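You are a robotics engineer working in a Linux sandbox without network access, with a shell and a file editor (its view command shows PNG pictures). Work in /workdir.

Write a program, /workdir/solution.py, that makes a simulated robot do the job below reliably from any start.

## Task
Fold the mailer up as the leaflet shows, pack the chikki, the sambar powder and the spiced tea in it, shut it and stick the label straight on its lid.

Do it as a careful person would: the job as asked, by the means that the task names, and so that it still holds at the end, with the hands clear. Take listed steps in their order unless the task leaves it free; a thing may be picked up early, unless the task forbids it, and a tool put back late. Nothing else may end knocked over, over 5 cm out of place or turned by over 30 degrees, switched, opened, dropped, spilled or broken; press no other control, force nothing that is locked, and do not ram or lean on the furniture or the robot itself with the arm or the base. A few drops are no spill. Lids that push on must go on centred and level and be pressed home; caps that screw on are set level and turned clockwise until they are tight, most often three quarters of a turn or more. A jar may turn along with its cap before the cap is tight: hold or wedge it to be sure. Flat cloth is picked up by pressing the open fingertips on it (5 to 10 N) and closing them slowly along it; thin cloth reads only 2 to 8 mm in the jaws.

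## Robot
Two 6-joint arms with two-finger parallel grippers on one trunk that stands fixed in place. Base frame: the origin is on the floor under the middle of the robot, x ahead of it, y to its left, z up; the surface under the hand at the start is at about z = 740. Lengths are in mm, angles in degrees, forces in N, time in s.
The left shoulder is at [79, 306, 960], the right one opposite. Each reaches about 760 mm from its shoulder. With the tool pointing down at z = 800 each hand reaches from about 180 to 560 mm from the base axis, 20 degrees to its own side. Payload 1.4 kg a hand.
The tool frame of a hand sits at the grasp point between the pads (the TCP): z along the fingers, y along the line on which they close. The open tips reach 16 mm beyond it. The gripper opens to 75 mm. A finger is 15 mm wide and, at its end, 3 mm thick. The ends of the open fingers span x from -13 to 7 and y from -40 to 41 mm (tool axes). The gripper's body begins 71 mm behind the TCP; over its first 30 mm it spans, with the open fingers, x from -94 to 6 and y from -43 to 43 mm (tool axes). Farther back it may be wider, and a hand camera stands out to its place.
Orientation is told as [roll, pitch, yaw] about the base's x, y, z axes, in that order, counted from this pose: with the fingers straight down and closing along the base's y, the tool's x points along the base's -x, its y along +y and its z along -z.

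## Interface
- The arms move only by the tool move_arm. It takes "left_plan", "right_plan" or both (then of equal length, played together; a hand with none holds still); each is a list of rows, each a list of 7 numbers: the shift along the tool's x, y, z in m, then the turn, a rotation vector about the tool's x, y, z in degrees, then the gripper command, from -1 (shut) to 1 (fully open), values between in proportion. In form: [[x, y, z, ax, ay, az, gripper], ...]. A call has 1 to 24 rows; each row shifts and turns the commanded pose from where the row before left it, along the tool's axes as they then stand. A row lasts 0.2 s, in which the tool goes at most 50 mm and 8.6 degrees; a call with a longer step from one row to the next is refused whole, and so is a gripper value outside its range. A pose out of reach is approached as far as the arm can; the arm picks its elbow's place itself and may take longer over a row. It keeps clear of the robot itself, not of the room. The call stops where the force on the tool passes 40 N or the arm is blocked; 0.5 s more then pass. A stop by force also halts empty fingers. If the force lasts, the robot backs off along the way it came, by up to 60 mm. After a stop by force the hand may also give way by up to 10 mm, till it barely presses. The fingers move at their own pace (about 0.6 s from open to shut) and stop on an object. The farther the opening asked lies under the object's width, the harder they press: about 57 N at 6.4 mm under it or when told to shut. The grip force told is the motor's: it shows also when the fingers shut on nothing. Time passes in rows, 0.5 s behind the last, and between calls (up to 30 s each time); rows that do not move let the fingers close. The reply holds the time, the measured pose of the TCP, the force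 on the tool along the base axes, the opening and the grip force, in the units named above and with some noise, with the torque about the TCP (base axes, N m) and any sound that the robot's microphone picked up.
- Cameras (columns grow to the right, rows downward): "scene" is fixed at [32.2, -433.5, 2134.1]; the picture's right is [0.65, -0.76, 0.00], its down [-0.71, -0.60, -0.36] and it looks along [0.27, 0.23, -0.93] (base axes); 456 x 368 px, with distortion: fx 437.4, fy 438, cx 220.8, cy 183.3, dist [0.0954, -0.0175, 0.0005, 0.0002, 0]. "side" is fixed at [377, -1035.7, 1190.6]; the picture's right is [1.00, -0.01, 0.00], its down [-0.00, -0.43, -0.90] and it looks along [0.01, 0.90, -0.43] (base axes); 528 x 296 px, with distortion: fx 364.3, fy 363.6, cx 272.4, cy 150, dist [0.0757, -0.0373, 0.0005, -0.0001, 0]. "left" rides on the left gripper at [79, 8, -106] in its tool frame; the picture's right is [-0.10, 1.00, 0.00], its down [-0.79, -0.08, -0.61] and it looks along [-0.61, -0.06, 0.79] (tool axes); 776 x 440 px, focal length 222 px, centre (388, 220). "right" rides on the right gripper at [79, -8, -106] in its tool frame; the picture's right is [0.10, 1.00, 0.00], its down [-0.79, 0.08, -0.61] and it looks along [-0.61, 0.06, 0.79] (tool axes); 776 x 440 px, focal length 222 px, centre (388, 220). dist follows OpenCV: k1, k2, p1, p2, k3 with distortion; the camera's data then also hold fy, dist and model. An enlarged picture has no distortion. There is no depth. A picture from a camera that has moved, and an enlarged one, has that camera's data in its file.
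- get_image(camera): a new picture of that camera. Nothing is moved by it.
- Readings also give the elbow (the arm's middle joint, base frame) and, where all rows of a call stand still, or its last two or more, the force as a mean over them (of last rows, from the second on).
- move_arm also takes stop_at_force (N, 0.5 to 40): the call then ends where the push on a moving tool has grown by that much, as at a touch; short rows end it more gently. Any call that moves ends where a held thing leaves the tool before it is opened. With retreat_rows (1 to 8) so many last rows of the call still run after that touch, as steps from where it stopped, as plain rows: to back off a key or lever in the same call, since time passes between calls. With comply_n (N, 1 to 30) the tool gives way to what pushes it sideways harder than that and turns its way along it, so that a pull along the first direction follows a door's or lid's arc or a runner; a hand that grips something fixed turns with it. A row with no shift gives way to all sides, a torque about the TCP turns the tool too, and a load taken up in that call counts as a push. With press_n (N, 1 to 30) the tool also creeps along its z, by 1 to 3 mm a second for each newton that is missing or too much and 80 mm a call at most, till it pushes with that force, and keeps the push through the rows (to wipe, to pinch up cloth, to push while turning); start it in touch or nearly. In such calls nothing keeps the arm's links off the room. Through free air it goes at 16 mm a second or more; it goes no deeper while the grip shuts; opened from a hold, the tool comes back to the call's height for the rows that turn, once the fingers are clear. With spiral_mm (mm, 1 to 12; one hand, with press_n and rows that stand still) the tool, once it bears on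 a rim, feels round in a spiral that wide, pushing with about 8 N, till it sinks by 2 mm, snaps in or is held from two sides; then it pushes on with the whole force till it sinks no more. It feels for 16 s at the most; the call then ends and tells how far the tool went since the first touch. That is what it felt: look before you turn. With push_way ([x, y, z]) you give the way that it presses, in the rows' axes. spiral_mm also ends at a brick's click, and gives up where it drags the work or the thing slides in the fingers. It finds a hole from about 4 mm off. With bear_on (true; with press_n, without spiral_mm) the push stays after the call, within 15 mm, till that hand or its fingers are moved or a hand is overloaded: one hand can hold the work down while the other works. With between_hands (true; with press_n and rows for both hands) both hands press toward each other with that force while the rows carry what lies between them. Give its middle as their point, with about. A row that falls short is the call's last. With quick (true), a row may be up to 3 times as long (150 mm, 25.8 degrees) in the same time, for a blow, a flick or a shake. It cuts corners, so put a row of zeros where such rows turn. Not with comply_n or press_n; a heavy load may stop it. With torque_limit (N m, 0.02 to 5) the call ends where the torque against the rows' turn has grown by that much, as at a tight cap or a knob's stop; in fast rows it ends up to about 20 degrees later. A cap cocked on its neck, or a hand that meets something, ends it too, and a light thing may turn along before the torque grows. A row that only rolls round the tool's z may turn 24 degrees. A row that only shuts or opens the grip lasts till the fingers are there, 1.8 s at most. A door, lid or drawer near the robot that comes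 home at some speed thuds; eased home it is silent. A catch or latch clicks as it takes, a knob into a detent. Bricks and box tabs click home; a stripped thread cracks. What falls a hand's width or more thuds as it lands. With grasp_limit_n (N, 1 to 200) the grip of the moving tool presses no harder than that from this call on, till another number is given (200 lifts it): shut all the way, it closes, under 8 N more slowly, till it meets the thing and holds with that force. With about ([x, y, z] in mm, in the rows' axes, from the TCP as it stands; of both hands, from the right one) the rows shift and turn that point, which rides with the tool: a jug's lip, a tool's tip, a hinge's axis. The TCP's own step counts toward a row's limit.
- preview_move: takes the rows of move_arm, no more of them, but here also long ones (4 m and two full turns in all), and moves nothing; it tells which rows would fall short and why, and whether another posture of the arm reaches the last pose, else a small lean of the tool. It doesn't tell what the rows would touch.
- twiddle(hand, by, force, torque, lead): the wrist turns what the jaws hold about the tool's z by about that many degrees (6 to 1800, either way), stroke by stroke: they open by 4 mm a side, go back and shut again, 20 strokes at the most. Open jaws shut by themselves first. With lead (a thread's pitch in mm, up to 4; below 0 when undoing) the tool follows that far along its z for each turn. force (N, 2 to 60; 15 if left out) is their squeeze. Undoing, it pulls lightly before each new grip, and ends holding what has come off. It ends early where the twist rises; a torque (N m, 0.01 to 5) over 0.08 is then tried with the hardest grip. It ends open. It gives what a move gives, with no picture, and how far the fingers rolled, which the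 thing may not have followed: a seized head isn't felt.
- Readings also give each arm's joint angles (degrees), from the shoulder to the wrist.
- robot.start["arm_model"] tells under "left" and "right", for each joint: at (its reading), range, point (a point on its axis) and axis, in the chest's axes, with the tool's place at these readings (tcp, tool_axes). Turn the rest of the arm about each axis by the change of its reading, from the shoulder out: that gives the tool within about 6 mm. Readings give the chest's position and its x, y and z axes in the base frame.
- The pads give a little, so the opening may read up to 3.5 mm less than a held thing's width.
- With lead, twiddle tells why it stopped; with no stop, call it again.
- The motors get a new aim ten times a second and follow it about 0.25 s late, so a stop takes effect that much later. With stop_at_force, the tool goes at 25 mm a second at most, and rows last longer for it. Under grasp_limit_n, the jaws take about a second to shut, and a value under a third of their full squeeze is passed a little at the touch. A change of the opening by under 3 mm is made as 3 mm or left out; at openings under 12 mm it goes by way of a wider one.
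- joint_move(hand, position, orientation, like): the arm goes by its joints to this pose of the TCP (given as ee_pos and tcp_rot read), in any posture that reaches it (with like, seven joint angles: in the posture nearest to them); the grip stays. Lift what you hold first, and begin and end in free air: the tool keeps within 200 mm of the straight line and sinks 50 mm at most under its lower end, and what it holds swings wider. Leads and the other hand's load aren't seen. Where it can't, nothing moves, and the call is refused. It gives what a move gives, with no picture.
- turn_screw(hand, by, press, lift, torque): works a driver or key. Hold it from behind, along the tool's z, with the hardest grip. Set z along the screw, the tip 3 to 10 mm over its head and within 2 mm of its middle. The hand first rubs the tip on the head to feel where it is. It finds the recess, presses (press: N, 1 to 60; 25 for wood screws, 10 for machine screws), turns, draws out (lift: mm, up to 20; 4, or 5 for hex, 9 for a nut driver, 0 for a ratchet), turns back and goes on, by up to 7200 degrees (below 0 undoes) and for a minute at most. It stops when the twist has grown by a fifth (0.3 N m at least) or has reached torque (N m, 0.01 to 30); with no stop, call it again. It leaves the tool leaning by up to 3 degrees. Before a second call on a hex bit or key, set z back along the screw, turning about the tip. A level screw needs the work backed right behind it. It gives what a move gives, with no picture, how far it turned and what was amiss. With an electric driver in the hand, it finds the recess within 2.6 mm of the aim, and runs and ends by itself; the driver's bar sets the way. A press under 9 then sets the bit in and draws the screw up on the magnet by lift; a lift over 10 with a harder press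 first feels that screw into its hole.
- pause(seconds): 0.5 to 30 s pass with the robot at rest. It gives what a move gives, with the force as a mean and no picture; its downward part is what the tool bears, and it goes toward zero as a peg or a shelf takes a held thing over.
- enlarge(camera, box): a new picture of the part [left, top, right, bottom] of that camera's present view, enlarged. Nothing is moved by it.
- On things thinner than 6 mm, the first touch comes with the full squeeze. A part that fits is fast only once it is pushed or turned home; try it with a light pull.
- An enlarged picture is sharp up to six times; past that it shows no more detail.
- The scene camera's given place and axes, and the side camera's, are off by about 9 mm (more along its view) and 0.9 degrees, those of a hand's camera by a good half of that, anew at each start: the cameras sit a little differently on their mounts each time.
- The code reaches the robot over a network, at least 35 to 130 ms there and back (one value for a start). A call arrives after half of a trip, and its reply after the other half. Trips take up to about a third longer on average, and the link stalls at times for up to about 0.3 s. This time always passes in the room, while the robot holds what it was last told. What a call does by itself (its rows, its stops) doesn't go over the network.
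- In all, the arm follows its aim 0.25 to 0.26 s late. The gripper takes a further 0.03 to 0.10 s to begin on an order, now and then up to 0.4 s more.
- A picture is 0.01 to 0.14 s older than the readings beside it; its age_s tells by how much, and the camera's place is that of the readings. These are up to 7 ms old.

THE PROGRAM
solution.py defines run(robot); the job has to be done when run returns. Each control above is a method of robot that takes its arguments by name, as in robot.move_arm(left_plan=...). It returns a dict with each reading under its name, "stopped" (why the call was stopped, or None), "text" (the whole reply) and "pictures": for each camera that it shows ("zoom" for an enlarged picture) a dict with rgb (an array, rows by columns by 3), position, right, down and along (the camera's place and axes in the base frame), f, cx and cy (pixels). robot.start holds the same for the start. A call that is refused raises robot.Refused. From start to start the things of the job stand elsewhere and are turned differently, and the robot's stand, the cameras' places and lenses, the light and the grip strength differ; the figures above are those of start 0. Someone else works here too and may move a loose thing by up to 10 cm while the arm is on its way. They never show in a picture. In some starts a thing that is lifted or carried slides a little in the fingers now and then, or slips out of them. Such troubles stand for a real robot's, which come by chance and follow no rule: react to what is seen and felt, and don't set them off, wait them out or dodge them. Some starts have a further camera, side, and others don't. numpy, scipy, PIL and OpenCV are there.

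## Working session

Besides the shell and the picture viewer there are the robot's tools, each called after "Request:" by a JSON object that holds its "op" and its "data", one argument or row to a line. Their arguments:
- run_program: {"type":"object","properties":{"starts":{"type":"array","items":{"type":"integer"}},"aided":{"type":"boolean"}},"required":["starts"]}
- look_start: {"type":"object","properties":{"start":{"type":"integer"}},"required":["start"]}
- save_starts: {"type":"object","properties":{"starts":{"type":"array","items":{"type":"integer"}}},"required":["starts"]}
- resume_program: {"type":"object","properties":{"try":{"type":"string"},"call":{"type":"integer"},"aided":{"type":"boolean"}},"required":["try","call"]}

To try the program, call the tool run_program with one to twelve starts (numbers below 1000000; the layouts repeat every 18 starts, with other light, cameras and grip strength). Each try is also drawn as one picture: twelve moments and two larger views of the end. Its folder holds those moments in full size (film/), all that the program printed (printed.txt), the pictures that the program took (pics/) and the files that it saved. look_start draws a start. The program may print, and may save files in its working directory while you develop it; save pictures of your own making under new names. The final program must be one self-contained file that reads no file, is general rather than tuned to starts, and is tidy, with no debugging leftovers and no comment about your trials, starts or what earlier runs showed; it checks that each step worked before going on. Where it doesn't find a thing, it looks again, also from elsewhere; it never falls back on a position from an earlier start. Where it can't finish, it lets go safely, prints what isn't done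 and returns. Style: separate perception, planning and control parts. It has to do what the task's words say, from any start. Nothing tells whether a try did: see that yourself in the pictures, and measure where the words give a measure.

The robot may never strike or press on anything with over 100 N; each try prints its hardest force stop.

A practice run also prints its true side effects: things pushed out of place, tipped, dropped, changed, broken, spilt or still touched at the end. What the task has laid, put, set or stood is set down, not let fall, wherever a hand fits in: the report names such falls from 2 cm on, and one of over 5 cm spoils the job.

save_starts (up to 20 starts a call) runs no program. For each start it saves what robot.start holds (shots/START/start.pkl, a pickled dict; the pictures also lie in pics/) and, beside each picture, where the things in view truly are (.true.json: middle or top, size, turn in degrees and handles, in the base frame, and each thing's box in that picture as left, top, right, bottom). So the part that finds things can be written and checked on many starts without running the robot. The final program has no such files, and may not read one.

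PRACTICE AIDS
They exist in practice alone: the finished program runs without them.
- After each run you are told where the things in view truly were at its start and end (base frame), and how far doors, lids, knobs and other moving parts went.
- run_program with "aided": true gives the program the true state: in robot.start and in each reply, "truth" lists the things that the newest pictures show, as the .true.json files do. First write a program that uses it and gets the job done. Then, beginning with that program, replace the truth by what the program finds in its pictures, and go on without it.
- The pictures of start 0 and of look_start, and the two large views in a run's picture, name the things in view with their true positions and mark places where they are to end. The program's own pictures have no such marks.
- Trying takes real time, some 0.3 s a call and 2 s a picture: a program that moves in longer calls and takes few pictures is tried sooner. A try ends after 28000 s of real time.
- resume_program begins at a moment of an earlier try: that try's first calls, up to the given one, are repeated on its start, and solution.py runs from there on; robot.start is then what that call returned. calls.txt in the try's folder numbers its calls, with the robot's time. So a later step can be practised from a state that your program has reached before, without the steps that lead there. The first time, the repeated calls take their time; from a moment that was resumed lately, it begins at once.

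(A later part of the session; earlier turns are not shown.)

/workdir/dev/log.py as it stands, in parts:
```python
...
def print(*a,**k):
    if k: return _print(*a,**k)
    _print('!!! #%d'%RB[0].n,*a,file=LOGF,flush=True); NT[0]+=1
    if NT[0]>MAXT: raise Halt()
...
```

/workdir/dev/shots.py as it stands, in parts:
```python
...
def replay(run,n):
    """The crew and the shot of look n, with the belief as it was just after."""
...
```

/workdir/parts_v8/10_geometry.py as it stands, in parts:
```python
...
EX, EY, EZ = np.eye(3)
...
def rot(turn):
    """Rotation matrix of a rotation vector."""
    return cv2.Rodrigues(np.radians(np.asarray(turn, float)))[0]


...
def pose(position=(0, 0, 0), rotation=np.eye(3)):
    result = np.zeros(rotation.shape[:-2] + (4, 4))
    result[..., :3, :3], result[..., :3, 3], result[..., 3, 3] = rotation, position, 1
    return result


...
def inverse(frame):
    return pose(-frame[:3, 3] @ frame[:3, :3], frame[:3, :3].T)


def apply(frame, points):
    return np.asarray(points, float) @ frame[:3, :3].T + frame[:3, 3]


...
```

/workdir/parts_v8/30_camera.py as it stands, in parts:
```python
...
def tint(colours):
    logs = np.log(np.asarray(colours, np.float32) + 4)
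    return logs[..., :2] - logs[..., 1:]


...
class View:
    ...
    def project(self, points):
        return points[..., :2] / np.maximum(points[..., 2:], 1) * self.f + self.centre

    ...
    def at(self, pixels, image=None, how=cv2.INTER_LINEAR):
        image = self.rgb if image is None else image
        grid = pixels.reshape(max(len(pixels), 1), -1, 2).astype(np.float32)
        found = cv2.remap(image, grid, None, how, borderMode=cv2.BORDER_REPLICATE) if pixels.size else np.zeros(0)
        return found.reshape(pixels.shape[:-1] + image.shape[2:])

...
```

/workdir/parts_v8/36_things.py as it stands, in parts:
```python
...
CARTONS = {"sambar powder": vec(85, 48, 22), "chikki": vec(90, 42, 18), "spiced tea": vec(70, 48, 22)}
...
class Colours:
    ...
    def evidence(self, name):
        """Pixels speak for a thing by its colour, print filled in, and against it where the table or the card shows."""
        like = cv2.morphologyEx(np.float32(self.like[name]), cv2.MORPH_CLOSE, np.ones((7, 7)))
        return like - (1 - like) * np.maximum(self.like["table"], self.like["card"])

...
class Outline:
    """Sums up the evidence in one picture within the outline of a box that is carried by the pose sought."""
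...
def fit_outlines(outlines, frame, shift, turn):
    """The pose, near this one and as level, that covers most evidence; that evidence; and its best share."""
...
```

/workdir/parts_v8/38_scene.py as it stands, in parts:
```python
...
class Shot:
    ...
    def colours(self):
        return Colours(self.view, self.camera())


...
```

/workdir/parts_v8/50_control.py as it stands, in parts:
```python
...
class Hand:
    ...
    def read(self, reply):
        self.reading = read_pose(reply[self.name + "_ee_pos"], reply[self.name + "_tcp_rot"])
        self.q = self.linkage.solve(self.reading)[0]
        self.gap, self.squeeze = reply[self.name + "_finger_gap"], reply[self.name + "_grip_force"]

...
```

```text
truly, at the start (base frame, mm): mailer middle [424.0, 96.0, 741.0], turned -89.0 degrees; chikki middle [410.0, -355.0, 749.0], turned -132.0 degrees; mailer inside top [428.0, 96.0, 743.0], turned -89.0 degrees; sambar powder middle [544.0, 401.0, 751.0], turned -81.0 degrees; spiced tea middle [351.0, -229.0, 751.0], turned -136.0 degrees; label middle [558.0, -235.0, 815.0], turned -80.0 degrees; mailer left inner wall middle [420.0, 295.0, 741.0], turned to 0.0 degrees (shut 90.0, open 0.0); mailer left wall top middle [421.0, 260.0, 741.0], turned to 0.0 degrees (shut 90.0, open 0.0); mailer left front ear middle [333.0, 215.0, 741.0], turned to -0.0 degrees (shut 90.0, open 0.0); mailer left outer wall middle [422.0, 226.0, 741.0], turned to -0.0 degrees (shut 90.0, open 0.0); mailer left back ear middle [511.0, 219.0, 741.0], turned to 0.0 degrees (shut 90.0, open 0.0); label feeder middle [595.0, -228.0, 777.0], turned -80.0 degrees
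truly, at the end (base frame, mm): mailer middle [362.0, 57.0, 741.0], turned -89.0 degrees; chikki middle [365.0, 20.0, 752.0], turned -179.0 degrees; mailer inside top [366.0, 58.0, 743.0], turned -89.0 degrees; sambar powder middle [366.0, 78.0, 754.0], turned 1.0 degrees; spiced tea middle [368.0, 77.0, 776.0], turned -179.0 degrees; label middle [362.0, 48.0, 804.0], turned -90.0 degrees; mailer left wall top middle [361.0, 153.0, 804.0], turned to 93.0 degrees (shut 90.0, open 0.0); mailer left outer wall middle [360.0, 156.0, 773.0], turned to 89.6 degrees (shut 90.0, open 0.0); mailer right wall top middle [363.0, -38.0, 805.0], turned to 84.0 degrees (shut 90.0, open 0.0); mailer left front ear middle [327.0, 152.0, 772.0], turned to 89.5 degrees (shut 90.0, open 0.0); mailer left inner wall middle [361.0, 149.0, 773.0], turned to 86.3 degrees (shut 90.0, open 0.0); mailer left lid wing middle [361.0, 143.0, 779.0], turned to 93.5 degrees (shut 90.0, open 0.0); mailer left back ear middle [393.0, 153.0, 771.0], turned to 89.5 degrees (shut 90.0, open 0.0); mailer right outer wall middle [363.0, -41.0, 773.0], turned to 89.6 degrees (shut 90.0, open 0.0); mailer right front ear middle [330.0, -38.0, 772.0], turned to 89.5 degrees (shut 90.0, open 0.0); mailer right inner wall middle [363.0, -34.0, 774.0], turned to 95.4 degrees (shut 90.0, open 0.0)
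truly, parts that move: mailer left inner wall turns from 90 (shut) to 0 (open) degrees: 0 at the start, 0 to 109.6 on the way, 86.3 at the end; mailer left wall top turns from 90 (shut) to 0 (open) degrees: 0 at the start, -2.9 to 98.3 on the way, 93 at the end; mailer left front ear turns from 90 (shut) to 0 (open) degrees: -0 at the start, -27.9 to 144.4 on the way, 89.5 at the end; mailer left outer wall turns from 90 (shut) to 0 (open) degrees: -0 at the start, -0.2 to 90.4 on the way, 89.6 at the end; mailer left back ear turns from 90 (shut) to 0 (open) degrees: 0 at the start, 0 to 121.6 on the way, 89.5 at the end; mailer front wall turns from 90 (shut) to 0 (open) degrees: 0 at the start, 0 to 146.9 on the way, 89.3 at the end; mailer right front ear turns from 90 (shut) to 0 (open) degrees: -0 at the start, -27.9 to 145.8 on the way, 89.5 at the end; mailer back wall turns from 90 (shut) to 0 (open) degrees: -0 at the start, -0.1 to 113.4 on the way, 91.1 at the end

start 41: the program ran to its end; ended at 832 s after 424 calls; force stops 0; side effects: parcel right roll is still touched; picture: runs/093_start41/film.png
truly, at the start (base frame, mm): mailer middle [373.0, 136.0, 741.0], turned -107.0 degrees; chikki middle [305.0, -264.0, 749.0], turned 180.0 degrees; mailer inside top [377.0, 135.0, 743.0], turned -107.0 degrees; sambar powder middle [370.0, 499.0, 751.0], turned -101.0 degrees; spiced tea middle [342.0, -162.0, 751.0], turned 143.0 degrees; label middle [550.0, -161.0, 815.0], turned -65.0 degrees; mailer front wall middle [287.0, 163.0, 741.0], turned to 0.0 degrees (shut 90.0, open 0.0); mailer left front ear middle [324.0, 278.0, 741.0], turned to -0.0 degrees (shut 90.0, open 0.0); mailer left outer wall middle [412.0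, 260.0, 741.0], turned to -0.0 degrees (shut 90.0, open 0.0); mailer left wall top middle [422.0, 293.0, 741.0], turned to 0.0 degrees (shut 90.0, open 0.0); mailer back wall middle [459.0, 109.0, 741.0], turned to -0.0 degrees (shut 90.0, open 0.0); mailer left back ear middle [494.0, 225.0, 741.0], turned to 0.0 degrees (shut 90.0, open 0.0); mailer left inner wall middle [432.0, 326.0, 741.0], turned to 0.0 degrees (shut 90.0, open 0.0); mailer right front ear middle [252.0, 47.0, 741.0], turned to -0.0 degrees (shut 90.0, open 0.0); mailer right outer wall middle [334.0, 12.0, 741.0], turned to -0.0 degrees (shut 90.0, open 0.0); mailer right back ear middle [422.0, -6.0, 741.0], turned to 0.0 degrees (shut 90.0, open 0.0)
truly, at the end (base frame, mm): mailer middle [349.0, 1.0, 741.0], turned -92.0 degrees; chikki middle [350.0, -37.0, 752.0], turned 178.0 degrees; mailer inside top [353.0, 1.0, 743.0], turned -92.0 degrees; sambar powder middle [354.0, 20.0, 754.0], turned 176.0 degrees; spiced tea middle [350.0, 18.0, 776.0], turned 178.0 degrees; label middle [550.0, -161.0, 815.0], turned -65.0 degrees; mailer right wall top middle [345.0, -94.0, 805.0], turned to 89.4 degrees (shut 90.0, open 0.0); mailer right front ear middle [312.0, -93.0, 772.0], turned to 89.5 degrees (shut 90.0, open 0.0); mailer right outer wall middle [345.0, -98.0, 773.0], turned to 89.6 degrees (shut 90.0, open 0.0); mailer right inner wall middle [345.0, -90.0, 774.0], turned to 89.9 degrees (shut 90.0, open 0.0); mailer left lid wing middle [405.0, 109.0, 862.0], turned to 8.7 degrees (shut 90.0, open 0.0); mailer right back ear middle [377.0, -95.0, 771.0], turned to 89.5 degrees (shut 90.0, open 0.0); mailer right lid wing middle [399.0, -112.0, 863.0], turned to 0.0 degrees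 (shut 90.0, open 0.0); mailer front wall middle [289.0, 3.0, 773.0], turned to 89.4 degrees (shut 90.0, open 0.0); mailer left wall top middle [353.0, 96.0, 805.0], turned to 80.4 degrees (shut 90.0, open 0.0); mailer left back ear middle [385.0, 95.0, 771.0], turned to 89.5 degrees (shut 90.0, open 0.0)
truly, parts that move: mailer front wall turns from 90 (shut) to 0 (open) degrees: 0 at the start, 0 to 158.2 on the way, 89.4 at the end; mailer left front ear turns from 90 (shut) to 0 (open) degrees: -0 at the start, -68.9 to 144.3 on the way, 89.5 at the end; mailer left outer wall turns from 90 (shut) to 0 (open) degrees: -0 at the start, -0.2 to 90.4 on the way, 89.6 at the end; mailer left wall top turns from 90 (shut) to 0 (open) degrees: 0 at the start, -2.6 to 98.7 on the way, 80.4 at the end; mailer back wall turns from 90 (shut) to 0 (open) degrees: -0 at the start, -0.1 to 135.3 on the way, 89.1 at the end; mailer left back ear turns from 90 (shut) to 0 (open) degrees: 0 at the start, -1.4 to 122.2 on the way, 89.5 at the end; mailer left inner wall turns from 90 (shut) to 0 (open) degrees: 0 at the start, 0 to 107.1 on the way, 98.9 at the end; mailer right front ear turns from 90 (shut) to 0 (open) degrees: -0 at the start, -68.9 to 145.8 on the way, 89.5 at the end

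start 42: the program ran to its end; ended at 568 s after 286 calls; force stops 0; side effects: parcel left back ear is still touched; picture: runs/093_start42/film.png
truly, at the start (base frame, mm): mailer middle [399.0, 138.0, 741.0], turned -125.0 degrees; chikki middle [264.0, -294.0, 749.0], turned 94.0 degrees; mailer inside top [402.0, 136.0, 743.0], turned -125.0 degrees; sambar powder middle [282.0, 369.0, 751.0], turned -91.0 degrees; spiced tea middle [569.0, -153.0, 751.0], turned -112.0 degrees; label middle [417.0, -302.0, 815.0], turned -82.0 degrees; mailer right front ear middle [257.0, 90.0, 741.0], turned to -0.0 degrees (shut 90.0, open 0.0); mailer front wall middle [325.0, 190.0, 741.0], turned to 0.0 degrees (shut 90.0, open 0.0); mailer right outer wall middle [324.0, 32.0, 741.0], turned to -0.0 degrees (shut 90.0, open 0.0); mailer right wall top middle [304.0, 3.0, 741.0], turned to 0.0 degrees (shut 90.0, open 0.0); mailer right inner wall middle [285.0, -25.0, 741.0], turned to 0.0 degrees (shut 90.0, open 0.0); mailer right back ear middle [402.0, -12.0, 741.0], turned to 0.0 degrees (shut 90.0, open 0.0); mailer back wall middle [473.0, 86.0, 741.0], turned to -0.0 degrees (shut 90.0, open 0.0); mailer left front ear middle [396.0, 289.0, 741.0], turned to -0.0 degrees (shut 90.0, open 0.0); mailer left outer wall middle [474.0, 244.0, 741.0], turned to -0.0 degrees (shut 90.0, open 0.0); label feeder middle [455.0, -296.0, 777.0], turned -82.0 degrees
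truly, at the end (base frame, mm): mailer middle [354.0, 135.0, 742.0], turned -59.0 degrees; chikki middle [264.0, -294.0, 749.0], turned 94.0 degrees; mailer inside top [357.0, 137.0, 743.0], turned -59.0 degrees; sambar powder middle [304.0, 537.0, 751.0], turned 45.0 degrees; spiced tea middle [356.0, -451.0, 751.0], turned 153.0 degrees; label middle [417.0, -302.0, 815.0], turned -82.0 degrees; mailer left back ear middle [333.0, 235.0, 773.0], turned to 87.3 degrees (shut 90.0, open 0.0); mailer left front ear middle [271.0, 199.0, 775.0], turned to 84.5 degrees (shut 90.0, open 0.0); mailer left outer wall middle [286.0, 246.0, 742.0], turned to 0.4 degrees (shut 90.0, open 0.0); mailer right inner wall middle [413.0, 38.0, 813.0], turned to 71.2 degrees (shut 90.0, open 0.0); mailer left wall top middle [268.0, 276.0, 742.0], turned to 0.4 degrees (shut 90.0, open 0.0); mailer right wall top middle [426.0, 16.0, 794.0], turned to 27.7 degrees (shut 90.0, open 0.0); mailer right front ear middle [373.0, 30.0, 776.0], turned to 79.6 degrees (shut 90.0, open 0.0); mailer left lid wing middle [373.0, 276.0, 855.0], turned to 0.1 degrees (shut 90.0, open 0.0); mailer back wall middle [405.0, 167.0, 773.0], turned to 87.5 degrees (shut 90.0, open 0.0); mailer left inner wall middle [251.0, 304.0, 751.0], turned to 16.5 degrees (shut 90.0, open 0.0)
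truly, parts that move: mailer right front ear turns from 90 (shut) to 0 (open) degrees: -0 at the start, -30.4 to 124.2 on the way, 79.6 at the end; mailer front wall turns from 90 (shut) to 0 (open) degrees: 0 at the start, 0 to 147.6 on the way, 77.7 at the end; mailer right outer wall turns from 90 (shut) to 0 (open) degrees: -0 at the start, -0.3 to 90.5 on the way, 90.4 at the end; mailer right wall top turns from 90 (shut) to 0 (open) degrees: 0 at the start, -2.6 to 57.6 on the way, 27.7 at the end; mailer right inner wall turns from 90 (shut) to 0 (open) degrees: 0 at the start, 0 to 124.8 on the way, 71.2 at the end; mailer right back ear turns from 90 (shut) to 0 (open) degrees: 0 at the start, -1.4 to 121.7 on the way, 90 at the end; mailer back wall turns from 90 (shut) to 0 (open) degrees: -0 at the start, -0.1 to 134.4 on the way, 87.5 at the end; mailer left front ear turns from 90 (shut) to 0 (open) degrees: -0 at the start, -30.4 to 145.6 on the way, 84.5 at the end

start 43: the program ran to its end; ended at 343 s after 173 calls; force stops 0; side effects: none; picture: runs/093_start43/film.png
truly, at the start (base frame, mm): mailer middle [401.0, 97.0, 741.0], turned -104.0 degrees; chikki middle [601.0, -348.0, 749.0], turned -152.0 degrees; mailer inside top [405.0, 96.0, 743.0], turned -104.0 degrees; sambar powder middle [580.0, 301.0, 751.0], turned -51.0 degrees; spiced tea middle [480.0, -154.0, 751.0], turned -28.0 degrees; label middle [570.0, -173.0, 815.0], turned -84.0 degrees; mailer front wall middle [314.0, 119.0, 741.0], turned to 0.0 degrees (shut 90.0, open 0.0); mailer left front ear middle [344.0, 236.0, 741.0], turned to -0.0 degrees (shut 90.0, open 0.0); mailer right front ear middle [285.0, 1.0, 741.0], turned to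 -0.0 degrees (shut 90.0, open 0.0); mailer left outer wall middle [433.0, 223.0, 741.0], turned to -0.0 degrees (shut 90.0, open 0.0); mailer left wall top middle [441.0, 257.0, 741.0], turned to 0.0 degrees (shut 90.0, open 0.0); mailer right outer wall middle [370.0, -29.0, 741.0], turned to -0.0 degrees (shut 90.0, open 0.0); mailer back wall middle [489.0, 75.0, 741.0], turned to -0.0 degrees (shut 90.0, open 0.0); mailer left inner wall middle [450.0, 290.0, 741.0], turned to 0.0 degrees (shut 90.0, open 0.0); mailer right wall top middle [361.0, -63.0, 741.0], turned to 0.0 degrees (shut 90.0, open 0.0); mailer left back ear middle [517.0, 192.0, 741.0], turned to 0.0 degrees (shut 90.0, open 0.0)
truly, at the end (base frame, mm): mailer middle [329.0, -90.0, 753.0], turned -86.0 degrees; chikki middle [601.0, -348.0, 749.0], turned -152.0 degrees; mailer inside top [333.0, -90.0, 755.0], turned -86.0 degrees; sambar powder middle [374.0, 406.0, 751.0], turned 18.0 degrees; spiced tea middle [396.0, -296.0, 751.0], turned 1.0 degrees; label middle [570.0, -173.0, 815.0], turned -84.0 degrees; mailer right inner wall middle [341.0, -286.0, 770.0], turned to 14.3 degrees (shut 90.0, open 0.0); mailer right wall top middle [340.0, -254.0, 759.0], turned to -0.4 degrees (shut 90.0, open 0.0); mailer left inner wall middle [313.0, 107.0, 763.0], turned to 17.7 degrees (shut 90.0, open 0.0); mailer right front ear middle [265.0, -215.0, 768.0], turned to -15.6 degrees (shut 90.0, open 0.0); mailer right outer wall middle [338.0, -219.0, 756.0], turned to 5.9 degrees (shut 90.0, open 0.0); mailer left wall top middle [317.0, 75.0, 753.0], turned to 0.8 degrees (shut 90.0, open 0.0); mailer right back ear middle [416.0, -191.0, 796.0], turned to 60.7 degrees (shut 90.0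, open 0.0); mailer left outer wall middle [320.0, 40.0, 753.0], turned to 0.4 degrees (shut 90.0, open 0.0); mailer left back ear middle [406.0, 37.0, 774.0], turned to 1.3 degrees (shut 90.0, open 0.0); mailer left front ear middle [247.0, 25.0, 768.0], turned to -15.4 degrees (shut 90.0, open 0.0)
truly, parts that move: mailer front wall turns from 90 (shut) to 0 (open) degrees: 0 at the start, 0 to 147.9 on the way, 84.2 at the end; mailer left front ear turns from 90 (shut) to 0 (open) degrees: -0 at the start, -31.8 to -0 on the way, -15.4 at the end; mailer right front ear turns from 90 (shut) to 0 (open) degrees: -0 at the start, -31.8 to 0.1 on the way, -15.6 at the end; mailer left outer wall turns from 90 (shut) to 0 (open) degrees: -0 at the start, -0.1 to 5.4 on the way, 0.4 at the end; mailer left wall top turns from 90 (shut) to 0 (open) degrees: 0 at the start, -1 to 1 on the way, 0.8 at the end; mailer right outer wall turns from 90 (shut) to 0 (open) degrees: -0 at the start, -5.6 to 5.9 on the way, 5.9 at the end; mailer back wall turns from 90 (shut) to 0 (open) degrees: -0 at the start, -0.2 to 33.3 on the way, 8.8 at the end; mailer left inner wall turns from 90 (shut) to 0 (open) degrees: 0 at the start, 0 to 39.1 on the way, 17.7 at the end

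start 44: the program ran to its end; ended at 1018 s after 521 calls; force stops 0; side effects: none; picture: runs/093_start44/film.png
truly, at the start (base frame, mm): mailer middle [387.0, -25.0, 741.0], turned -71.0 degrees; chikki middle [401.0, -484.0, 749.0], turned 68.0 degrees; mailer inside top [391.0, -23.0, 743.0], turned -71.0 degrees; sambar powder middle [386.0, 279.0, 751.0], turned -55.0 degrees; spiced tea middle [585.0, -240.0, 751.0], turned -62.0 degrees; label middle [551.0, -395.0, 815.0], turned -90.0 degrees; mailer left front ear middle [264.0, 62.0, 741.0], turned to -0.0 degrees (shut 90.0, open 0.0); mailer left outer wall middle [345.0, 99.0, 741.0], turned to -0.0 degrees (shut 90.0, open 0.0); mailer left wall top middle [334.0, 132.0, 741.0], turned to 0.0 degrees (shut 90.0, open 0.0); mailer front wall middle [301.0, -53.0, 741.0], turned to 0.0 degrees (shut 90.0, open 0.0); mailer left inner wall middle [323.0, 164.0, 741.0], turned to 0.0 degrees (shut 90.0, open 0.0); mailer right front ear middle [341.0, -168.0, 741.0], turned to -0.0 degrees (shut 90.0, open 0.0); mailer left back ear middle [433.0, 119.0, 741.0], turned to 0.0 degrees (shut 90.0, open 0.0); mailer right inner wall middle [450.0, -213.0, 741.0], turned to 0.0 degrees (shut 90.0, open 0.0); mailer back wall middle [473.0, 4.0, 741.0], turned to -0.0 degrees (shut 90.0, open 0.0); mailer right wall top middle [440.0, -181.0, 741.0], turned to 0.0 degrees (shut 90.0, open 0.0)
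truly, at the end (base frame, mm): mailer middle [376.0, 5.0, 741.0], turned -90.0 degrees; chikki middle [401.0, -484.0, 749.0], turned 68.0 degrees; mailer inside top [380.0, 5.0, 743.0], turned -90.0 degrees; sambar powder middle [384.0, 421.0, 751.0], turned 21.0 degrees; spiced tea middle [585.0, -240.0, 751.0], turned -62.0 degrees; label middle [551.0, -395.0, 815.0], turned -90.0 degrees; mailer left lid wing middle [455.0, 115.0, 859.0], turned to 12.1 degrees (shut 90.0, open 0.0); mailer right lid wing middle [460.0, -106.0, 857.0], turned to 0.0 degrees (shut 90.0, open 0.0); mailer left wall top middle [375.0, 100.0, 805.0], turned to 87.2 degrees (shut 90.0, open 0.0); mailer right wall top middle [376.0, -91.0, 805.0], turned to 88.5 degrees (shut 90.0, open 0.0); mailer left front ear middle [342.0, 100.0, 772.0], turned to 89.5 degrees (shut 90.0, open 0.0); mailer tuck flap middle [496.0, 5.0, 934.0], turned to -1.0 degrees (shut 90.0, open 0.0); mailer right front ear middle [343.0, -91.0, 772.0], turned to 89.5 degrees (shut 90.0, open 0.0); mailer left outer wall middle [375.0, 103.0, 773.0], turned to 89.6 degrees (shut 90.0, open 0.0); mailer left inner wall middle [375.0, 96.0, 774.0], turned to 92.1 degrees (shut 90.0, open 0.0); mailer right outer wall middle [376.0, -94.0, 773.0], turned to 89.6 degrees (shut 90.0, open 0.0)
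truly, parts that move: mailer left front ear turns from 90 (shut) to 0 (open) degrees: -0 at the start, -65.3 to 144.7 on the way, 89.5 at the end; mailer left outer wall turns from 90 (shut) to 0 (open) degrees: -0 at the start, -0.4 to 90.4 on the way, 89.6 at the end; mailer left wall top turns from 90 (shut) to 0 (open) degrees: 0 at the start, -0.9 to 98.3 on the way, 87.2 at the end; mailer front wall turns from 90 (shut) to 0 (open) degrees: 0 at the start, 0 to 157.1 on the way, 89.3 at the end; mailer left inner wall turns from 90 (shut) to 0 (open) degrees: 0 at the start, 0 to 110.5 on the way, 92.1 at the end; mailer right front ear turns from 90 (shut) to 0 (open) degrees: -0 at the start, -65.3 to 144.5 on the way, 89.5 at the end; mailer left back ear turns from 90 (shut) to 0 (open) degrees: 0 at the start, -0.4 to 121.9 on the way, 89.5 at the end; mailer right inner wall turns from 90 (shut) to 0 (open) degrees: 0 at the start, 0 to 110.3 on the way, 90.8 at the end

start 46: the program ran to its end; ended at 1069 s after 542 calls; force stops 0; side effects: none; picture: runs/093_start46/film.png
truly, at the start (base frame, mm): mailer middle [391.0, -20.0, 741.0], turned -73.0 degrees; chikki middle [373.0, -516.0, 749.0], turned -139.0 degrees; mailer inside top [395.0, -19.0, 743.0], turned -73.0 degrees; sambar powder middle [370.0, 331.0, 751.0], turned 179.0 degrees; spiced tea middle [294.0, -304.0, 751.0], turned -154.0 degrees; label middle [545.0, -311.0, 815.0], turned -74.0 degrees; mailer right inner wall middle [449.0, -210.0, 741.0], turned to 0.0 degrees (shut 90.0, open 0.0); mailer right front ear middle [341.0, -162.0, 741.0], turned to -0.0 degrees (shut 90.0, open 0.0); mailer right wall top middle [439.0, -178.0, 741.0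], turned to 0.0 degrees (shut 90.0, open 0.0); mailer right outer wall middle [429.0, -144.0, 741.0], turned to -0.0 degrees (shut 90.0, open 0.0); label feeder middle [581.0, -300.0, 777.0], turned -74.0 degrees; mailer left inner wall middle [333.0, 170.0, 741.0], turned to 0.0 degrees (shut 90.0, open 0.0); mailer right back ear middle [511.0, -110.0, 741.0], turned to 0.0 degrees (shut 90.0, open 0.0); mailer left wall top middle [343.0, 138.0, 741.0], turned to 0.0 degrees (shut 90.0, open 0.0); mailer front wall middle [304.0, -46.0, 741.0], turned to 0.0 degrees (shut 90.0, open 0.0); mailer left outer wall middle [353.0, 104.0, 741.0], turned to -0.0 degrees (shut 90.0, open 0.0)
truly, at the end (base frame, mm): mailer middle [371.0, 5.0, 741.0], turned -90.0 degrees; chikki middle [375.0, -32.0, 752.0], turned -180.0 degrees; mailer inside top [375.0, 5.0, 743.0], turned -90.0 degrees; sambar powder middle [378.0, 26.0, 754.0], turned -180.0 degrees; spiced tea middle [377.0, 26.0, 776.0], turned -179.0 degrees; label middle [569.0, -307.0, 816.0], turned -80.0 degrees; mailer right wall top middle [371.0, -90.0, 805.0], turned to 84.2 degrees (shut 90.0, open 0.0); mailer left wall top middle [370.0, 100.0, 805.0], turned to 82.4 degrees (shut 90.0, open 0.0); mailer right outer wall middle [371.0, -93.0, 773.0], turned to 89.6 degrees (shut 90.0, open 0.0); mailer left outer wall middle [370.0, 104.0, 773.0], turned to 89.6 degrees (shut 90.0, open 0.0); mailer right front ear middle [338.0, -90.0, 772.0], turned to 89.5 degrees (shut 90.0, open 0.0); mailer right inner wall middle [371.0, -86.0, 774.0], turned to 95.2 degrees (shut 90.0, open 0.0); mailer right lid wing middle [372.0, -80.0, 779.0], turned to 94.1 degrees (shut 90.0, open 0.0); mailer left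 front ear middle [337.0, 100.0, 772.0], turned to 89.5 degrees (shut 90.0, open 0.0); mailer left inner wall middle [370.0, 97.0, 774.0], turned to 96.9 degrees (shut 90.0, open 0.0); mailer left lid wing middle [371.0, 90.0, 779.0], turned to 94.5 degrees (shut 90.0, open 0.0)
truly, parts that move: mailer right inner wall turns from 90 (shut) to 0 (open) degrees: 0 at the start, 0 to 110.9 on the way, 95.2 at the end; mailer right front ear turns from 90 (shut) to 0 (open) degrees: -0 at the start, -27.9 to 145.9 on the way, 89.5 at the end; mailer right wall top turns from 90 (shut) to 0 (open) degrees: 0 at the start, -1 to 94.5 on the way, 84.2 at the end; mailer right outer wall turns from 90 (shut) to 0 (open) degrees: -0 at the start, -5 to 90.4 on the way, 89.6 at the end; mailer left inner wall turns from 90 (shut) to 0 (open) degrees: 0 at the start, 0 to 108.3 on the way, 96.9 at the end; mailer right back ear turns from 90 (shut) to 0 (open) degrees: 0 at the start, 0 to 122.2 on the way, 89.5 at the end; mailer left wall top turns from 90 (shut) to 0 (open) degrees: 0 at the start, -2.3 to 98 on the way, 82.4 at the end; mailer front wall turns from 90 (shut) to 0 (open) degrees: 0 at the start, 0 to 147 on the way, 89.3 at the end

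start 49: the program ran to its end; ended at 1166 s after 575 calls; force stops 0; side effects: none; picture: runs/093_start49/film.png
truly, at the start (base frame, mm): mailer middle [480.0, 123.0, 741.0], turned -80.0 degrees; chikki middle [467.0, -385.0, 749.0], turned -79.0 degrees; mailer inside top [484.0, 123.0, 743.0], turned -80.0 degrees; sambar powder middle [532.0, 389.0, 751.0], turned 172.0 degrees; spiced tea middle [414.0, -177.0, 751.0], turned 25.0 degrees; label middle [672.0, -215.0, 815.0], turned -94.0 degrees; mailer right front ear middle [413.0, -12.0, 741.0], turned to -0.0 degrees (shut 90.0, open 0.0); mailer right inner wall middle [514.0, -74.0, 741.0], turned to 0.0 degrees (shut 90.0, open 0.0); mailer right wall top middle [508.0, -40.0, 741.0], turned to 0.0 degrees (shut 90.0, open 0.0); mailer right outer wall middle [502.0, -6.0, 741.0], turned to -0.0 degrees (shut 90.0, open 0.0); mailer left inner wall middle [447.0, 319.0, 741.0], turned to 0.0 degrees (shut 90.0, open 0.0); mailer left wall top middle [452.0, 285.0, 741.0], turned to 0.0 degrees (shut 90.0, open 0.0); mailer left front ear middle [372.0, 227.0, 741.0], turned to -0.0 degrees (shut 90.0, open 0.0); mailer front wall middle [391.0, 107.0, 741.0], turned to 0.0 degrees (shut 90.0, open 0.0); mailer left outer wall middle [458.0, 251.0, 741.0], turned to -0.0 degrees (shut 90.0, open 0.0); mailer right back ear middle [589.0, 18.0, 741.0], turned to 0.0 degrees (shut 90.0, open 0.0)
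truly, at the end (base frame, mm): mailer middle [371.0, 19.0, 741.0], turned -87.0 degrees; chikki middle [374.0, -19.0, 752.0], turned 3.0 degrees; sambar powder middle [376.0, 38.0, 754.0], turned -178.0 degrees; spiced tea middle [375.0, 40.0, 776.0], turned 3.0 degrees; label middle [375.0, 6.0, 804.0], turned -88.0 degrees; mailer right wall top middle [376.0, -76.0, 805.0], turned to 85.3 degrees (shut 90.0, open 0.0); mailer left wall top middle [365.0, 114.0, 805.0], turned to 89.1 degrees (shut 90.0, open 0.0); mailer right outer wall middle [376.0, -79.0, 773.0], turned to 89.6 degrees (shut 90.0, open 0.0); mailer left outer wall middle [365.0, 118.0, 773.0], turned to 89.6 degrees (shut 90.0, open 0.0); mailer right inner wall middle [376.0, -72.0, 774.0], turned to 94.0 degrees (shut 90.0, open 0.0); mailer right lid wing middle [376.0, -66.0, 779.0], turned to 93.0 degrees (shut 90.0, open 0.0); mailer left inner wall middle [365.0, 111.0, 774.0], turned to 90.3 degrees (shut 90.0, open 0.0); mailer left front ear middle [332.0, 112.0, 772.0], turned to 89.5 degrees (shut 90.0, open 0.0); mailer left lid wing middle [367.0, 104.0, 779.0], turned to 94.6 degrees (shut 90.0, open 0.0); mailer left back ear middle [397.0, 116.0, 771.0], turned to 89.5 degrees (shut 90.0, open 0.0); mailer right back ear middle [408.0, -74.0, 771.0], turned to 89.5 degrees (shut 90.0, open 0.0)
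truly, parts that move: mailer right front ear turns from 90 (shut) to 0 (open) degrees: -0 at the start, -18.1 to 144.9 on the way, 89.5 at the end; mailer right inner wall turns from 90 (shut) to 0 (open) degrees: 0 at the start, 0 to 109.5 on the way, 94 at the end; mailer right wall top turns from 90 (shut) to 0 (open) degrees: 0 at the start, -0.6 to 91.8 on the way, 85.3 at the end; mailer right outer wall turns from 90 (shut) to 0 (open) degrees: -0 at the start, -0.1 to 90.4 on the way, 89.6 at the end; mailer left inner wall turns from 90 (shut) to 0 (open) degrees: 0 at the start, 0 to 110.7 on the way, 90.3 at the end; mailer left wall top turns from 90 (shut) to 0 (open) degrees: 0 at the start, -1.1 to 98.1 on the way, 89.1 at the end; mailer left front ear turns from 90 (shut) to 0 (open) degrees: -0 at the start, -18.1 to 144.8 on the way, 89.5 at the end; mailer front wall turns from 90 (shut) to 0 (open) degrees: 0 at the start, 0 to 142.9 on the way, 89.3 at the end

start 50: the program ran to its end; ended at 1387 s after 710 calls; force stops 1, the hardest at 40 N; side effects: none; picture: runs/093_start50/film.png
truly, at the start (base frame, mm): mailer middle [255.0, 18.0, 741.0], turned -88.0 degrees; chikki middle [308.0, -394.0, 749.0], turned 10.0 degrees; mailer inside top [259.0, 18.0, 743.0], turned -88.0 degrees; sambar powder middle [368.0, 337.0, 751.0], turned 66.0 degrees; spiced tea middle [561.0, -397.0, 751.0], turned -14.0 degrees; label middle [422.0, -241.0, 815.0], turned -110.0 degrees; mailer back wall middle [345.0, 22.0, 741.0], turned to -0.0 degrees (shut 90.0, open 0.0); mailer left outer wall middle [250.0, 148.0, 741.0], turned to -0.0 degrees (shut 90.0, open 0.0); mailer front wall middle [165.0, 15.0, 741.0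], turned to 0.0 degrees (shut 90.0, open 0.0); mailer left back ear middle [339.0, 143.0, 741.0], turned to 0.0 degrees (shut 90.0, open 0.0); mailer left wall top middle [248.0, 183.0, 741.0], turned to 0.0 degrees (shut 90.0, open 0.0); mailer left front ear middle [161.0, 136.0, 741.0], turned to -0.0 degrees (shut 90.0, open 0.0); mailer right outer wall middle [260.0, -112.0, 741.0], turned to -0.0 degrees (shut 90.0, open 0.0); mailer lid middle [434.0, 25.0, 741.0], turned to -0.0 degrees (shut 90.0, open 0.0); mailer right back ear middle [349.0, -99.0, 741.0], turned to 0.0 degrees (shut 90.0, open 0.0); mailer left inner wall middle [247.0, 217.0, 741.0], turned to 0.0 degrees (shut 90.0, open 0.0)
truly, at the end (base frame, mm): mailer middle [347.0, 8.0, 741.0], turned -100.0 degrees; chikki middle [344.0, -32.0, 752.0], turned -11.0 degrees; mailer inside top [351.0, 7.0, 743.0], turned -100.0 degrees; sambar powder middle [355.0, 27.0, 754.0], turned -11.0 degrees; spiced tea middle [359.0, 24.0, 776.0], turned -8.0 degrees; label middle [349.0, -5.0, 804.0], turned -100.0 degrees; mailer right wall top middle [331.0, -86.0, 805.0], turned to 85.3 degrees (shut 90.0, open 0.0); mailer left wall top middle [364.0, 102.0, 805.0], turned to 87.9 degrees (shut 90.0, open 0.0); label feeder middle [458.0, -254.0, 777.0], turned -110.0 degrees; mailer right outer wall middle [330.0, -89.0, 773.0], turned to 89.6 degrees (shut 90.0, open 0.0); mailer left front ear middle [331.0, 107.0, 772.0], turned to 89.5 degrees (shut 90.0, open 0.0); mailer right back ear middle [362.0, -91.0, 771.0], turned to 89.5 degrees (shut 90.0, open 0.0); mailer left outer wall middle [364.0, 105.0, 773.0], turned to 89.6 degrees (shut 90.0, open 0.0); mailer right inner wall middle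 [331.0, -82.0, 774.0], turned to 94.0 degrees (shut 90.0, open 0.0); mailer right lid wing middle [333.0, -77.0, 779.0], turned to 93.6 degrees (shut 90.0, open 0.0); mailer left inner wall middle [363.0, 98.0, 774.0], turned to 91.4 degrees (shut 90.0, open 0.0)
truly, parts that move: mailer back wall turns from 90 (shut) to 0 (open) degrees: -0 at the start, -0.1 to 124.2 on the way, 90.9 at the end; mailer left outer wall turns from 90 (shut) to 0 (open) degrees: -0 at the start, -0.2 to 90.4 on the way, 89.6 at the end; mailer front wall turns from 90 (shut) to 0 (open) degrees: 0 at the start, 0 to 141.2 on the way, 89.3 at the end; mailer left back ear turns from 90 (shut) to 0 (open) degrees: 0 at the start, 0 to 121.6 on the way, 89.5 at the end; mailer left wall top turns from 90 (shut) to 0 (open) degrees: 0 at the start, -2.6 to 97.5 on the way, 87.9 at the end; mailer left front ear turns from 90 (shut) to 0 (open) degrees: -0 at the start, -13.1 to 144.3 on the way, 89.5 at the end; mailer right outer wall turns from 90 (shut) to 0 (open) degrees: -0 at the start, -0.1 to 90.4 on the way, 89.6 at the end; mailer lid turns from 90 (shut) to 0 (open) degrees: -0 at the start, -40.8 to 91.4 on the way, 91.4 at the end

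start 53: the program ran to its end; ended at 1270 s after 649 calls; force stops 1, the hardest at 40 N; side effects: none; picture: runs/093_start53/film.png
truly, at the start (base frame, mm): mailer middle [362.0, 86.0, 741.0], turned -88.0 degrees; chikki middle [309.0, -382.0, 749.0], turned -14.0 degrees; mailer inside top [366.0, 86.0, 743.0], turned -88.0 degrees; sambar powder middle [442.0, 472.0, 751.0], turned 53.0 degrees; spiced tea middle [512.0, -350.0, 751.0], turned -102.0 degrees; label middle [502.0, -132.0, 815.0], turned -121.0 degrees; mailer right inner wall middle [368.0, -113.0, 741.0], turned to 0.0 degrees (shut 90.0, open 0.0); mailer front wall middle [272.0, 83.0, 741.0], turned to 0.0 degrees (shut 90.0, open 0.0); mailer right wall top middle [367.0, -79.0, 741.0], turned to 0.0 degrees (shut 90.0, open 0.0); mailer left front ear middle [269.0, 205.0, 741.0], turned to -0.0 degrees (shut 90.0, open 0.0); mailer left outer wall middle [358.0, 216.0, 741.0], turned to -0.0 degrees (shut 90.0, open 0.0); mailer right outer wall middle [366.0, -44.0, 741.0], turned to -0.0 degrees (shut 90.0, open 0.0); label feeder middle [535.0, -152.0, 777.0], turned -121.0 degrees; mailer back wall middle [453.0, 89.0, 741.0], turned to -0.0 degrees (shut 90.0, open 0.0); mailer left wall top middle [357.0, 251.0, 741.0], turned to 0.0 degrees (shut 90.0, open 0.0); mailer right front ear middle [276.0, -38.0, 741.0], turned to -0.0 degrees (shut 90.0, open 0.0)
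truly, at the end (base frame, mm): mailer middle [369.0, 19.0, 741.0], turned -92.0 degrees; chikki middle [373.0, -19.0, 752.0], turned -1.0 degrees; mailer inside top [373.0, 19.0, 743.0], turned -92.0 degrees; sambar powder middle [378.0, 37.0, 754.0], turned -1.0 degrees; spiced tea middle [376.0, 37.0, 776.0], turned 178.0 degrees; label middle [371.0, 8.0, 804.0], turned -91.0 degrees; mailer right wall top middle [367.0, -76.0, 805.0], turned to 85.6 degrees (shut 90.0, open 0.0); mailer left wall top middle [372.0, 114.0, 804.0], turned to 92.9 degrees (shut 90.0, open 0.0); mailer right outer wall middle [367.0, -80.0, 773.0], turned to 89.6 degrees (shut 90.0, open 0.0); mailer left outer wall middle [372.0, 117.0, 773.0], turned to 89.6 degrees (shut 90.0, open 0.0); mailer right inner wall middle [367.0, -72.0, 774.0], turned to 93.8 degrees (shut 90.0, open 0.0); mailer left front ear middle [339.0, 115.0, 772.0], turned to 89.5 degrees (shut 90.0, open 0.0); mailer right front ear middle [334.0, -75.0, 772.0], turned to 89.5 degrees (shut 90.0, open 0.0); mailer right lid wing middle [368.0, -67.0, 779.0], turned to 93.0 degrees (shut 90.0, open 0.0); mailer right back ear middle [399.0, -77.0, 771.0], turned to 89.5 degrees (shut 90.0, open 0.0); mailer left inner wall middle [372.0, 110.0, 773.0], turned to 86.4 degrees (shut 90.0, open 0.0)
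truly, parts that move: mailer right inner wall turns from 90 (shut) to 0 (open) degrees: 0 at the start, 0 to 108.8 on the way, 93.8 at the end; mailer front wall turns from 90 (shut) to 0 (open) degrees: 0 at the start, 0 to 148.1 on the way, 89.3 at the end; mailer right wall top turns from 90 (shut) to 0 (open) degrees: 0 at the start, -2.6 to 98.4 on the way, 85.6 at the end; mailer left front ear turns from 90 (shut) to 0 (open) degrees: -0 at the start, -32.6 to 144.8 on the way, 89.5 at the end; mailer left outer wall turns from 90 (shut) to 0 (open) degrees: -0 at the start, -0.1 to 90.4 on the way, 89.6 at the end; mailer right outer wall turns from 90 (shut) to 0 (open) degrees: -0 at the start, -0.6 to 90.4 on the way, 89.6 at the end; mailer back wall turns from 90 (shut) to 0 (open) degrees: -0 at the start, -0.3 to 137.1 on the way, 91.1 at the end; mailer left wall top turns from 90 (shut) to 0 (open) degrees: 0 at the start, -0.9 to 98.7 on the way, 92.9 at the end
```

```bash
cd /workdir; grep '!!!\|CRASH\|GUARD\|HALT' runs/093_start*/log.txt | sed 's/runs.093_start//; s/.log.txt//' | cut -c1-190
```

```text
36:GUARD E(353 -4 -88) T(370 -1 -89 t0) front=91/91 back=69/50 lid=-40/-8 fe+=-19/-20 be+=24/29 w+=10/1 o+=1/3 i+=21/18 fe-=-17/-20 be-=8/9 w-=-1/12 o-=3/3 i-=15/17
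36:HALT
37:!!! #27 moving the sambar powder aside: the fingers shut on nothing
37:!!! #119 starting the back wall: stopped in row 15 (right hand): the held thing left the tool; the commanded pose is now the measured one
37:!!! #376 packing the chikki: it keeps moving
37:!!! #399 packing the chikki: it keeps moving
37:!!! #422 packing the chikki: it keeps moving
37:!!! #445 packing the chikki: it keeps moving
37:!!! #468 packing the chikki: it keeps moving
37:!!! #491 packing the chikki: it keeps moving
37:!!! #514 packing the chikki: it keeps moving
37:!!! #537 packing the chikki: it keeps moving
37:HALT
38:!!! #57 bringing the mailer within reach: the mailer isn't where it was
38:!!! #257 folding an ear: the fingers shut on nothing
38:!!! #273 folding an ear: the fingers shut on nothing
41:!!! #228 folding an ear: the fingers shut on nothing
41:GUARD E(357 7 -92) T(349 1 -92 t0) front=91/89 back=90/89 lid=4/-25 fe+=90/90 be+=90/90 o+=90/90 t+=85/89 i+=95/90 fe-=90/90 be-=90/90 w-=15/9 o-=90/90 t-=85/80 i-=95/99
41:HALT
42:GUARD E(351 141 -57) T(354 135 -59 t0) front=81/78 back=88/88 lid=-27/-26 flap=-4/-4 fe+=87/80 be+=72/90 w+=9/10 o+=48/90 t+=44/28 i+=57/71 fe-=84/84 be-=86/87 i-=18/16
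42:HALT
43:!!! #145 starting the back wall: the mailer isn't where it was
43:!!! #171 Failed: finding the spiced tea. Not done: fold the front and back walls; fold the ears; fold the side walls; pack the cartons; shut the lid; stick the label straight on the lid.
44:!!! #161 folding an ear: the fingers shut on nothing
44:!!! #337 packing the chikki: it keeps moving
44:!!! #360 packing the chikki: it keeps moving
44:!!! #383 packing the chikki: it keeps moving
44:!!! #406 packing the chikki: it keeps moving
44:!!! #429 packing the chikki: it keeps moving
44:!!! #452 packing the chikki: it keeps moving
44:!!! #475 packing the chikki: it keeps moving
44:!!! #498 packing the chikki: it keeps moving
44:!!! #521 packing the chikki: it keeps moving
44:HALT
46:!!! #540 Failed: the label is 11 degrees askew. Not done: stick the label straight on the lid.
50:!!! #182 folding the back wall: stopped in row 2 (left hand): the force on the tool passed its limit at 40 N (the readings are from after the stop); the commanded pose is now the measured
```

```bash
cd /workdir && cat dev/sh.sh; grep -n "things" runs/093_start37/log.txt | cut -c1-330; awk '/pick_up chikki/{c++} c==1' runs/093_start37/log.txt | cut -c1-150 | head -30; echo; grep -n "things" runs/093_start44/log.txt | cut -c1-330;  awk '/pick_up chikki/{c++} c==1' runs/093_start44/log.txt | cut -c1-150 | head -12
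```

```text
#!/bin/bash
# sh.sh run start from to : log lines between call numbers
awk -v a=$3 -v b=$4 '{ if (match($0,/#[0-9]+/)) n=substr($0,RSTART+1,RLENGTH-1)+0; if (n>=a && n<=b) print }' runs/$1_start$2/log.txt | grep -v "TEXT stopped" | sed 's/the commanded pose is now.*//; s/(the readings are.*//; s/  */ /g; s/\[ /[/g; s/ \]/]/g' | cut -c1-${W:-190}
25:   things sambar(583 224 -30) sambar T(593 218 751 y149 t0) chikki(374 -490 -106) chikki T(374 -493 749 y-108 t0) spiced(489 -365 -48) spiced T(491 -373 751 y-46 t0) feeder (639 -289 -72)  edge (261 0 1) leaflet (797 15 4)
== #356 t649 cpu69 pick_up chikki 
   carry R 0.89 (-30,0,0,25,0,(38 4 90)) 2.2t3 3.1J6 1.0i+ 1.3front
   park L
     #358 go R [ 94.8 -26.4 102.9] e [-2.2  2.5  3.1] trim [-0.2  0.3  0.9] F [ 0.5  0.2 -1.3] g30.6 back=89
    #360 look R None q0.00/0 d [0. 0. 0.] E(371 7 -89) T(379 1 -90 t0) 
    sharpen False (374 -490 -106) chikki T(374 -493 749 y-108 t0)
== #360 t664 cpu70 seek_carton chikki
    find True chikki (371 -486 76) chikki T(374 -493 749 y-108 t0)
   -> sambar T(394 413 751 y-159 t0) chikki T(374 -493 749 y-108 t0) spiced T(491 -373 751 y-46 t0)
   carry R 0.89 (30,0,180,25,0,(38 4 -90)) 2.4t3 3.1J6 1.0i+ 1.3front
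    #366 look R None q0.00/0 d [0. 0. 0.] E(371 7 -89) T(379 1 -90 t0) 
    sharpen False (371 -486 76) chikki T(374 -493 749 y-108 t0)
== #366 t676 cpu71 seek_carton chikki
    find True chikki (371 -486 76) chikki T(374 -493 749 y-108 t0)
   -> sambar T(394 413 751 y-159 t0) chikki T(374 -493 749 y-108 t0) spiced T(491 -373 751 y-46 t0)
   carry R 0.89 (30,0,180,25,0,(38 4 -90)) 2.4t3 3.2J6 1.0i+ 1.3front
    #372 look R None q0.00/0 d [0. 0. 0.] E(371 7 -89) T(379 1 -90 t0) 
    sharpen False (371 -486 76) chikki T(374 -493 749 y-108 t0)
== #372 t686 cpu73 seek_carton chikki
    find True chikki (371 -486 76) chikki T(374 -493 749 y-108 t0)
   -> sambar T(394 413 751 y-159 t0) chikki T(374 -493 749 y-108 t0) spiced T(491 -373 751 y-46 t0)
!!! #376 packing the chikki: it keeps moving
   park L
   park R
    #379 look L True q0.72/147 d [ 1.6 -0.8  0.5] E(372 8 -89) T(379 1 -90 t0) back=89/89 o-=90/90 t-=85/86 i-=95/93
    #380 look R True q0.72/157 d [-0.4  0.2  0.5] E(372 8 -89) T(379 1 -90 t0) back=90/89 o-=90/90 t-=85/86 i-=95/93
   recovered E(372 8 -89) T(379 1 -90 t0) front=88/89 back=90/89 lid=-27/-25 fe+=90/90 be+=90/90 o+=89/90 t+=85/87 i+=95/92 fe-=90/90 be-=90/90 w-=10/

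26:   things sambar(380 280 -57) sambar T(386 279 751 y-55 t0) chikki(395 -484 70) chikki T(401 -484 749 y68 t0) spiced(576 -236 -61) spiced T(585 -240 751 y-62 t0) feeder (584 -388 -85) label  T(589 -395 777 y-90 t0) edge (213 0 0) leaflet (758 81 0)
== #317 t602 cpu66 pick_up chikki 
   carry R 0.89 (30,0,180,25,0,(38 4 -90)) 1.3t1 2.2t1 1.0t+ 1.3front
   park L
     #319 go R [ 94.8 -36.8  99.3] e [-2.9  4.1  2.4] trim [-2.   2.5  3. ] F [-0.4  0.5 -1.6] g30.8 back=89 t+=88
    #321 look R None q0.00/0 d [0. 0. 0.] E(368 5 -90) T(376 5 -90 t0) 
    sharpen False (395 -484 70) chikki T(401 -484 749 y68 t0)
== #321 t617 cpu67 seek_carton chikki
    find True chikki (395 -481 70) chikki T(401 -484 749 y68 t0)
   -> sambar T(384 421 751 y21 t0) chikki T(401 -484 749 y68 t0) spiced T(585 -240 751 y-62 t0)
   carry R 0.89 (30,0,180,25,0,(38 4 -90)) 1.2t1 2.2t1 1.0t+ 1.3front
    #327 look R None q0.00/0 d [0. 0. 0.] E(368 5 -90) T(376 5 -90 t0) 
    sharpen False (395 -481 70) chikki T(401 -484 749 y68 t0)
```

```bash
cd /workdir && python3 dev/mont.py viz/a.png 0.7 runs/093_start37/look_0360_r.jpg runs/093_start44/look_0321_r.jpg; cat > /tmp/g.py <<'E'
exec(open('dev/shots.py').read())
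for run,n in (('093_start37',360),('093_start44',321)):
    c,shot=replay(run,n); s=shot.colours(); t=c.truth['chikki']; F=pose((*t['centre'][:2],740),rot(EZ*t['yaw']))
    pts=apply(F,np.mgrid[-40:41:10,-18:19:9,18:19].reshape(3,-1).T)
    v=shot.view; px=v.project(apply(inverse(s.camera),pts)).astype(int)
    rgb=v.rgb[px[:,1],px[:,0]]; print('table',v.table,'rgb',np.percentile(rgb,[25,50,75],axis=0))
    print('tint',np.percentile(tint(rgb)-tint(v.table),[25,50,75],axis=0).round(2).tolist(),'like',s.at(pts,s.like['chikki']).mean(),'open',s.at(pts,s.open).mean(), 'card',s.at(pts,s.like['card']).mean())
    print(fit_outlines([Outline(s,s.evidence('chikki'),CARTONS['chikki'])],F,8,12)[1:])
E
python3 /tmp/g.py; sed -n 1,62p parts/30_camera.py
```

```text
table [105.6 118.  110.7] rgb [[195.8 166.8  88.1]
 [215.4 193.9 127.6]
 [235.9 216.8 165.7]]
tint [[0.18, 0.2], [0.22, 0.32], [0.26, 0.48]] like 0.0455769 open 1.0 card 0.68414664
(np.float64(-446.0341981730444), np.float64(-0.07345232497357916))
table [100.9 108.5  94.7] rgb [[150.8 124.2  71.6]
 [184.  158.5 105.9]
 [224.  211.  174.1]]
tint [[0.09, -0.01], [0.14, 0.08], [0.25, 0.41]] like 0.020415079 open 1.0 card 0.29294938
(np.float64(-497.35407183481493), np.float64(-0.07090202538094158))

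# ============================================================================
# Perception: pictures
# ============================================================================

CARD_OVER_TABLE = np.exp(vec(0.3, 0.08, -0.11))


def camera_pose(picture):
    axes = np.stack([picture["right"], picture["down"], picture["along"]], 1)
    u, _, vt = np.linalg.svd(axes)
    return pose(picture["position"], u @ vt)


def tint(colours):
    logs = np.log(np.asarray(colours, np.float32) + 4)
    return logs[..., :2] - logs[..., 1:]


CARDWARD = unit(-np.diff(np.log(CARD_OVER_TABLE)))


class View:
    """One picture; points are given in its camera's frame."""

    def __init__(self, picture):
        self.rgb = cv2.GaussianBlur(picture["rgb"].astype(np.float32), (0, 0), 0.6)
        self.f, self.centre = picture["f"], vec(picture["cx"], picture["cy"]) - 0.5
        self.size = vec(*self.rgb.shape[1::-1])
        self.robot_depth = np.full(self.rgb.shape[:2], 1e4, np.float32)
        self.table = self.card = None

    def project(self, points):
        return points[..., :2] / np.maximum(points[..., 2:], 1) * self.f + self.centre

    def rays(self, pixels):
        return np.concatenate([(pixels - self.centre) / self.f, np.ones_like(pixels[..., :1])], -1)

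    def at(self, pixels, image=None, how=cv2.INTER_LINEAR):
        image = self.rgb if image is None else image
        grid = pixels.reshape(max(len(pixels), 1), -1, 2).astype(np.float32)
        found = cv2.remap(image, grid, None, how, borderMode=cv2.BORDER_REPLICATE) if pixels.size else np.zeros(0)
        return found.reshape(pixels.shape[:-1] + image.shape[2:])

    def hide(self, centres, radii):
        """Marks what these balls of the robot cover."""
        for index in np.argsort(-centres[:, 2]):
            centre, radius = centres[index], radii[index] + 2
            if centre[2] > radius + 15:
                pixel = self.project(centre)
                width = radius * self.f / centre[2]
                axes = int(width * np.linalg.norm(centre) / centre[2] + 2), int(width + 2)
                if np.abs(pixel).max() < 5000:
                    cv2.ellipse(self.robot_depth, (int(pixel[0]), int(pixel[1])), axes, heading(centre), 0, 360,
                                float(centre[2] - radius), -1)

    def shows(self, points, border=4):
        pixels = self.project(points)
        inside = (pixels > border).all(-1) & (pixels < self.size - 1 - border).all(-1) & (points[..., 2] > 25)
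        return inside & (self.at(pixels, self.robot_depth, cv2.INTER_NEAREST) > points[..., 2])

    def cardness(self, colours):
```

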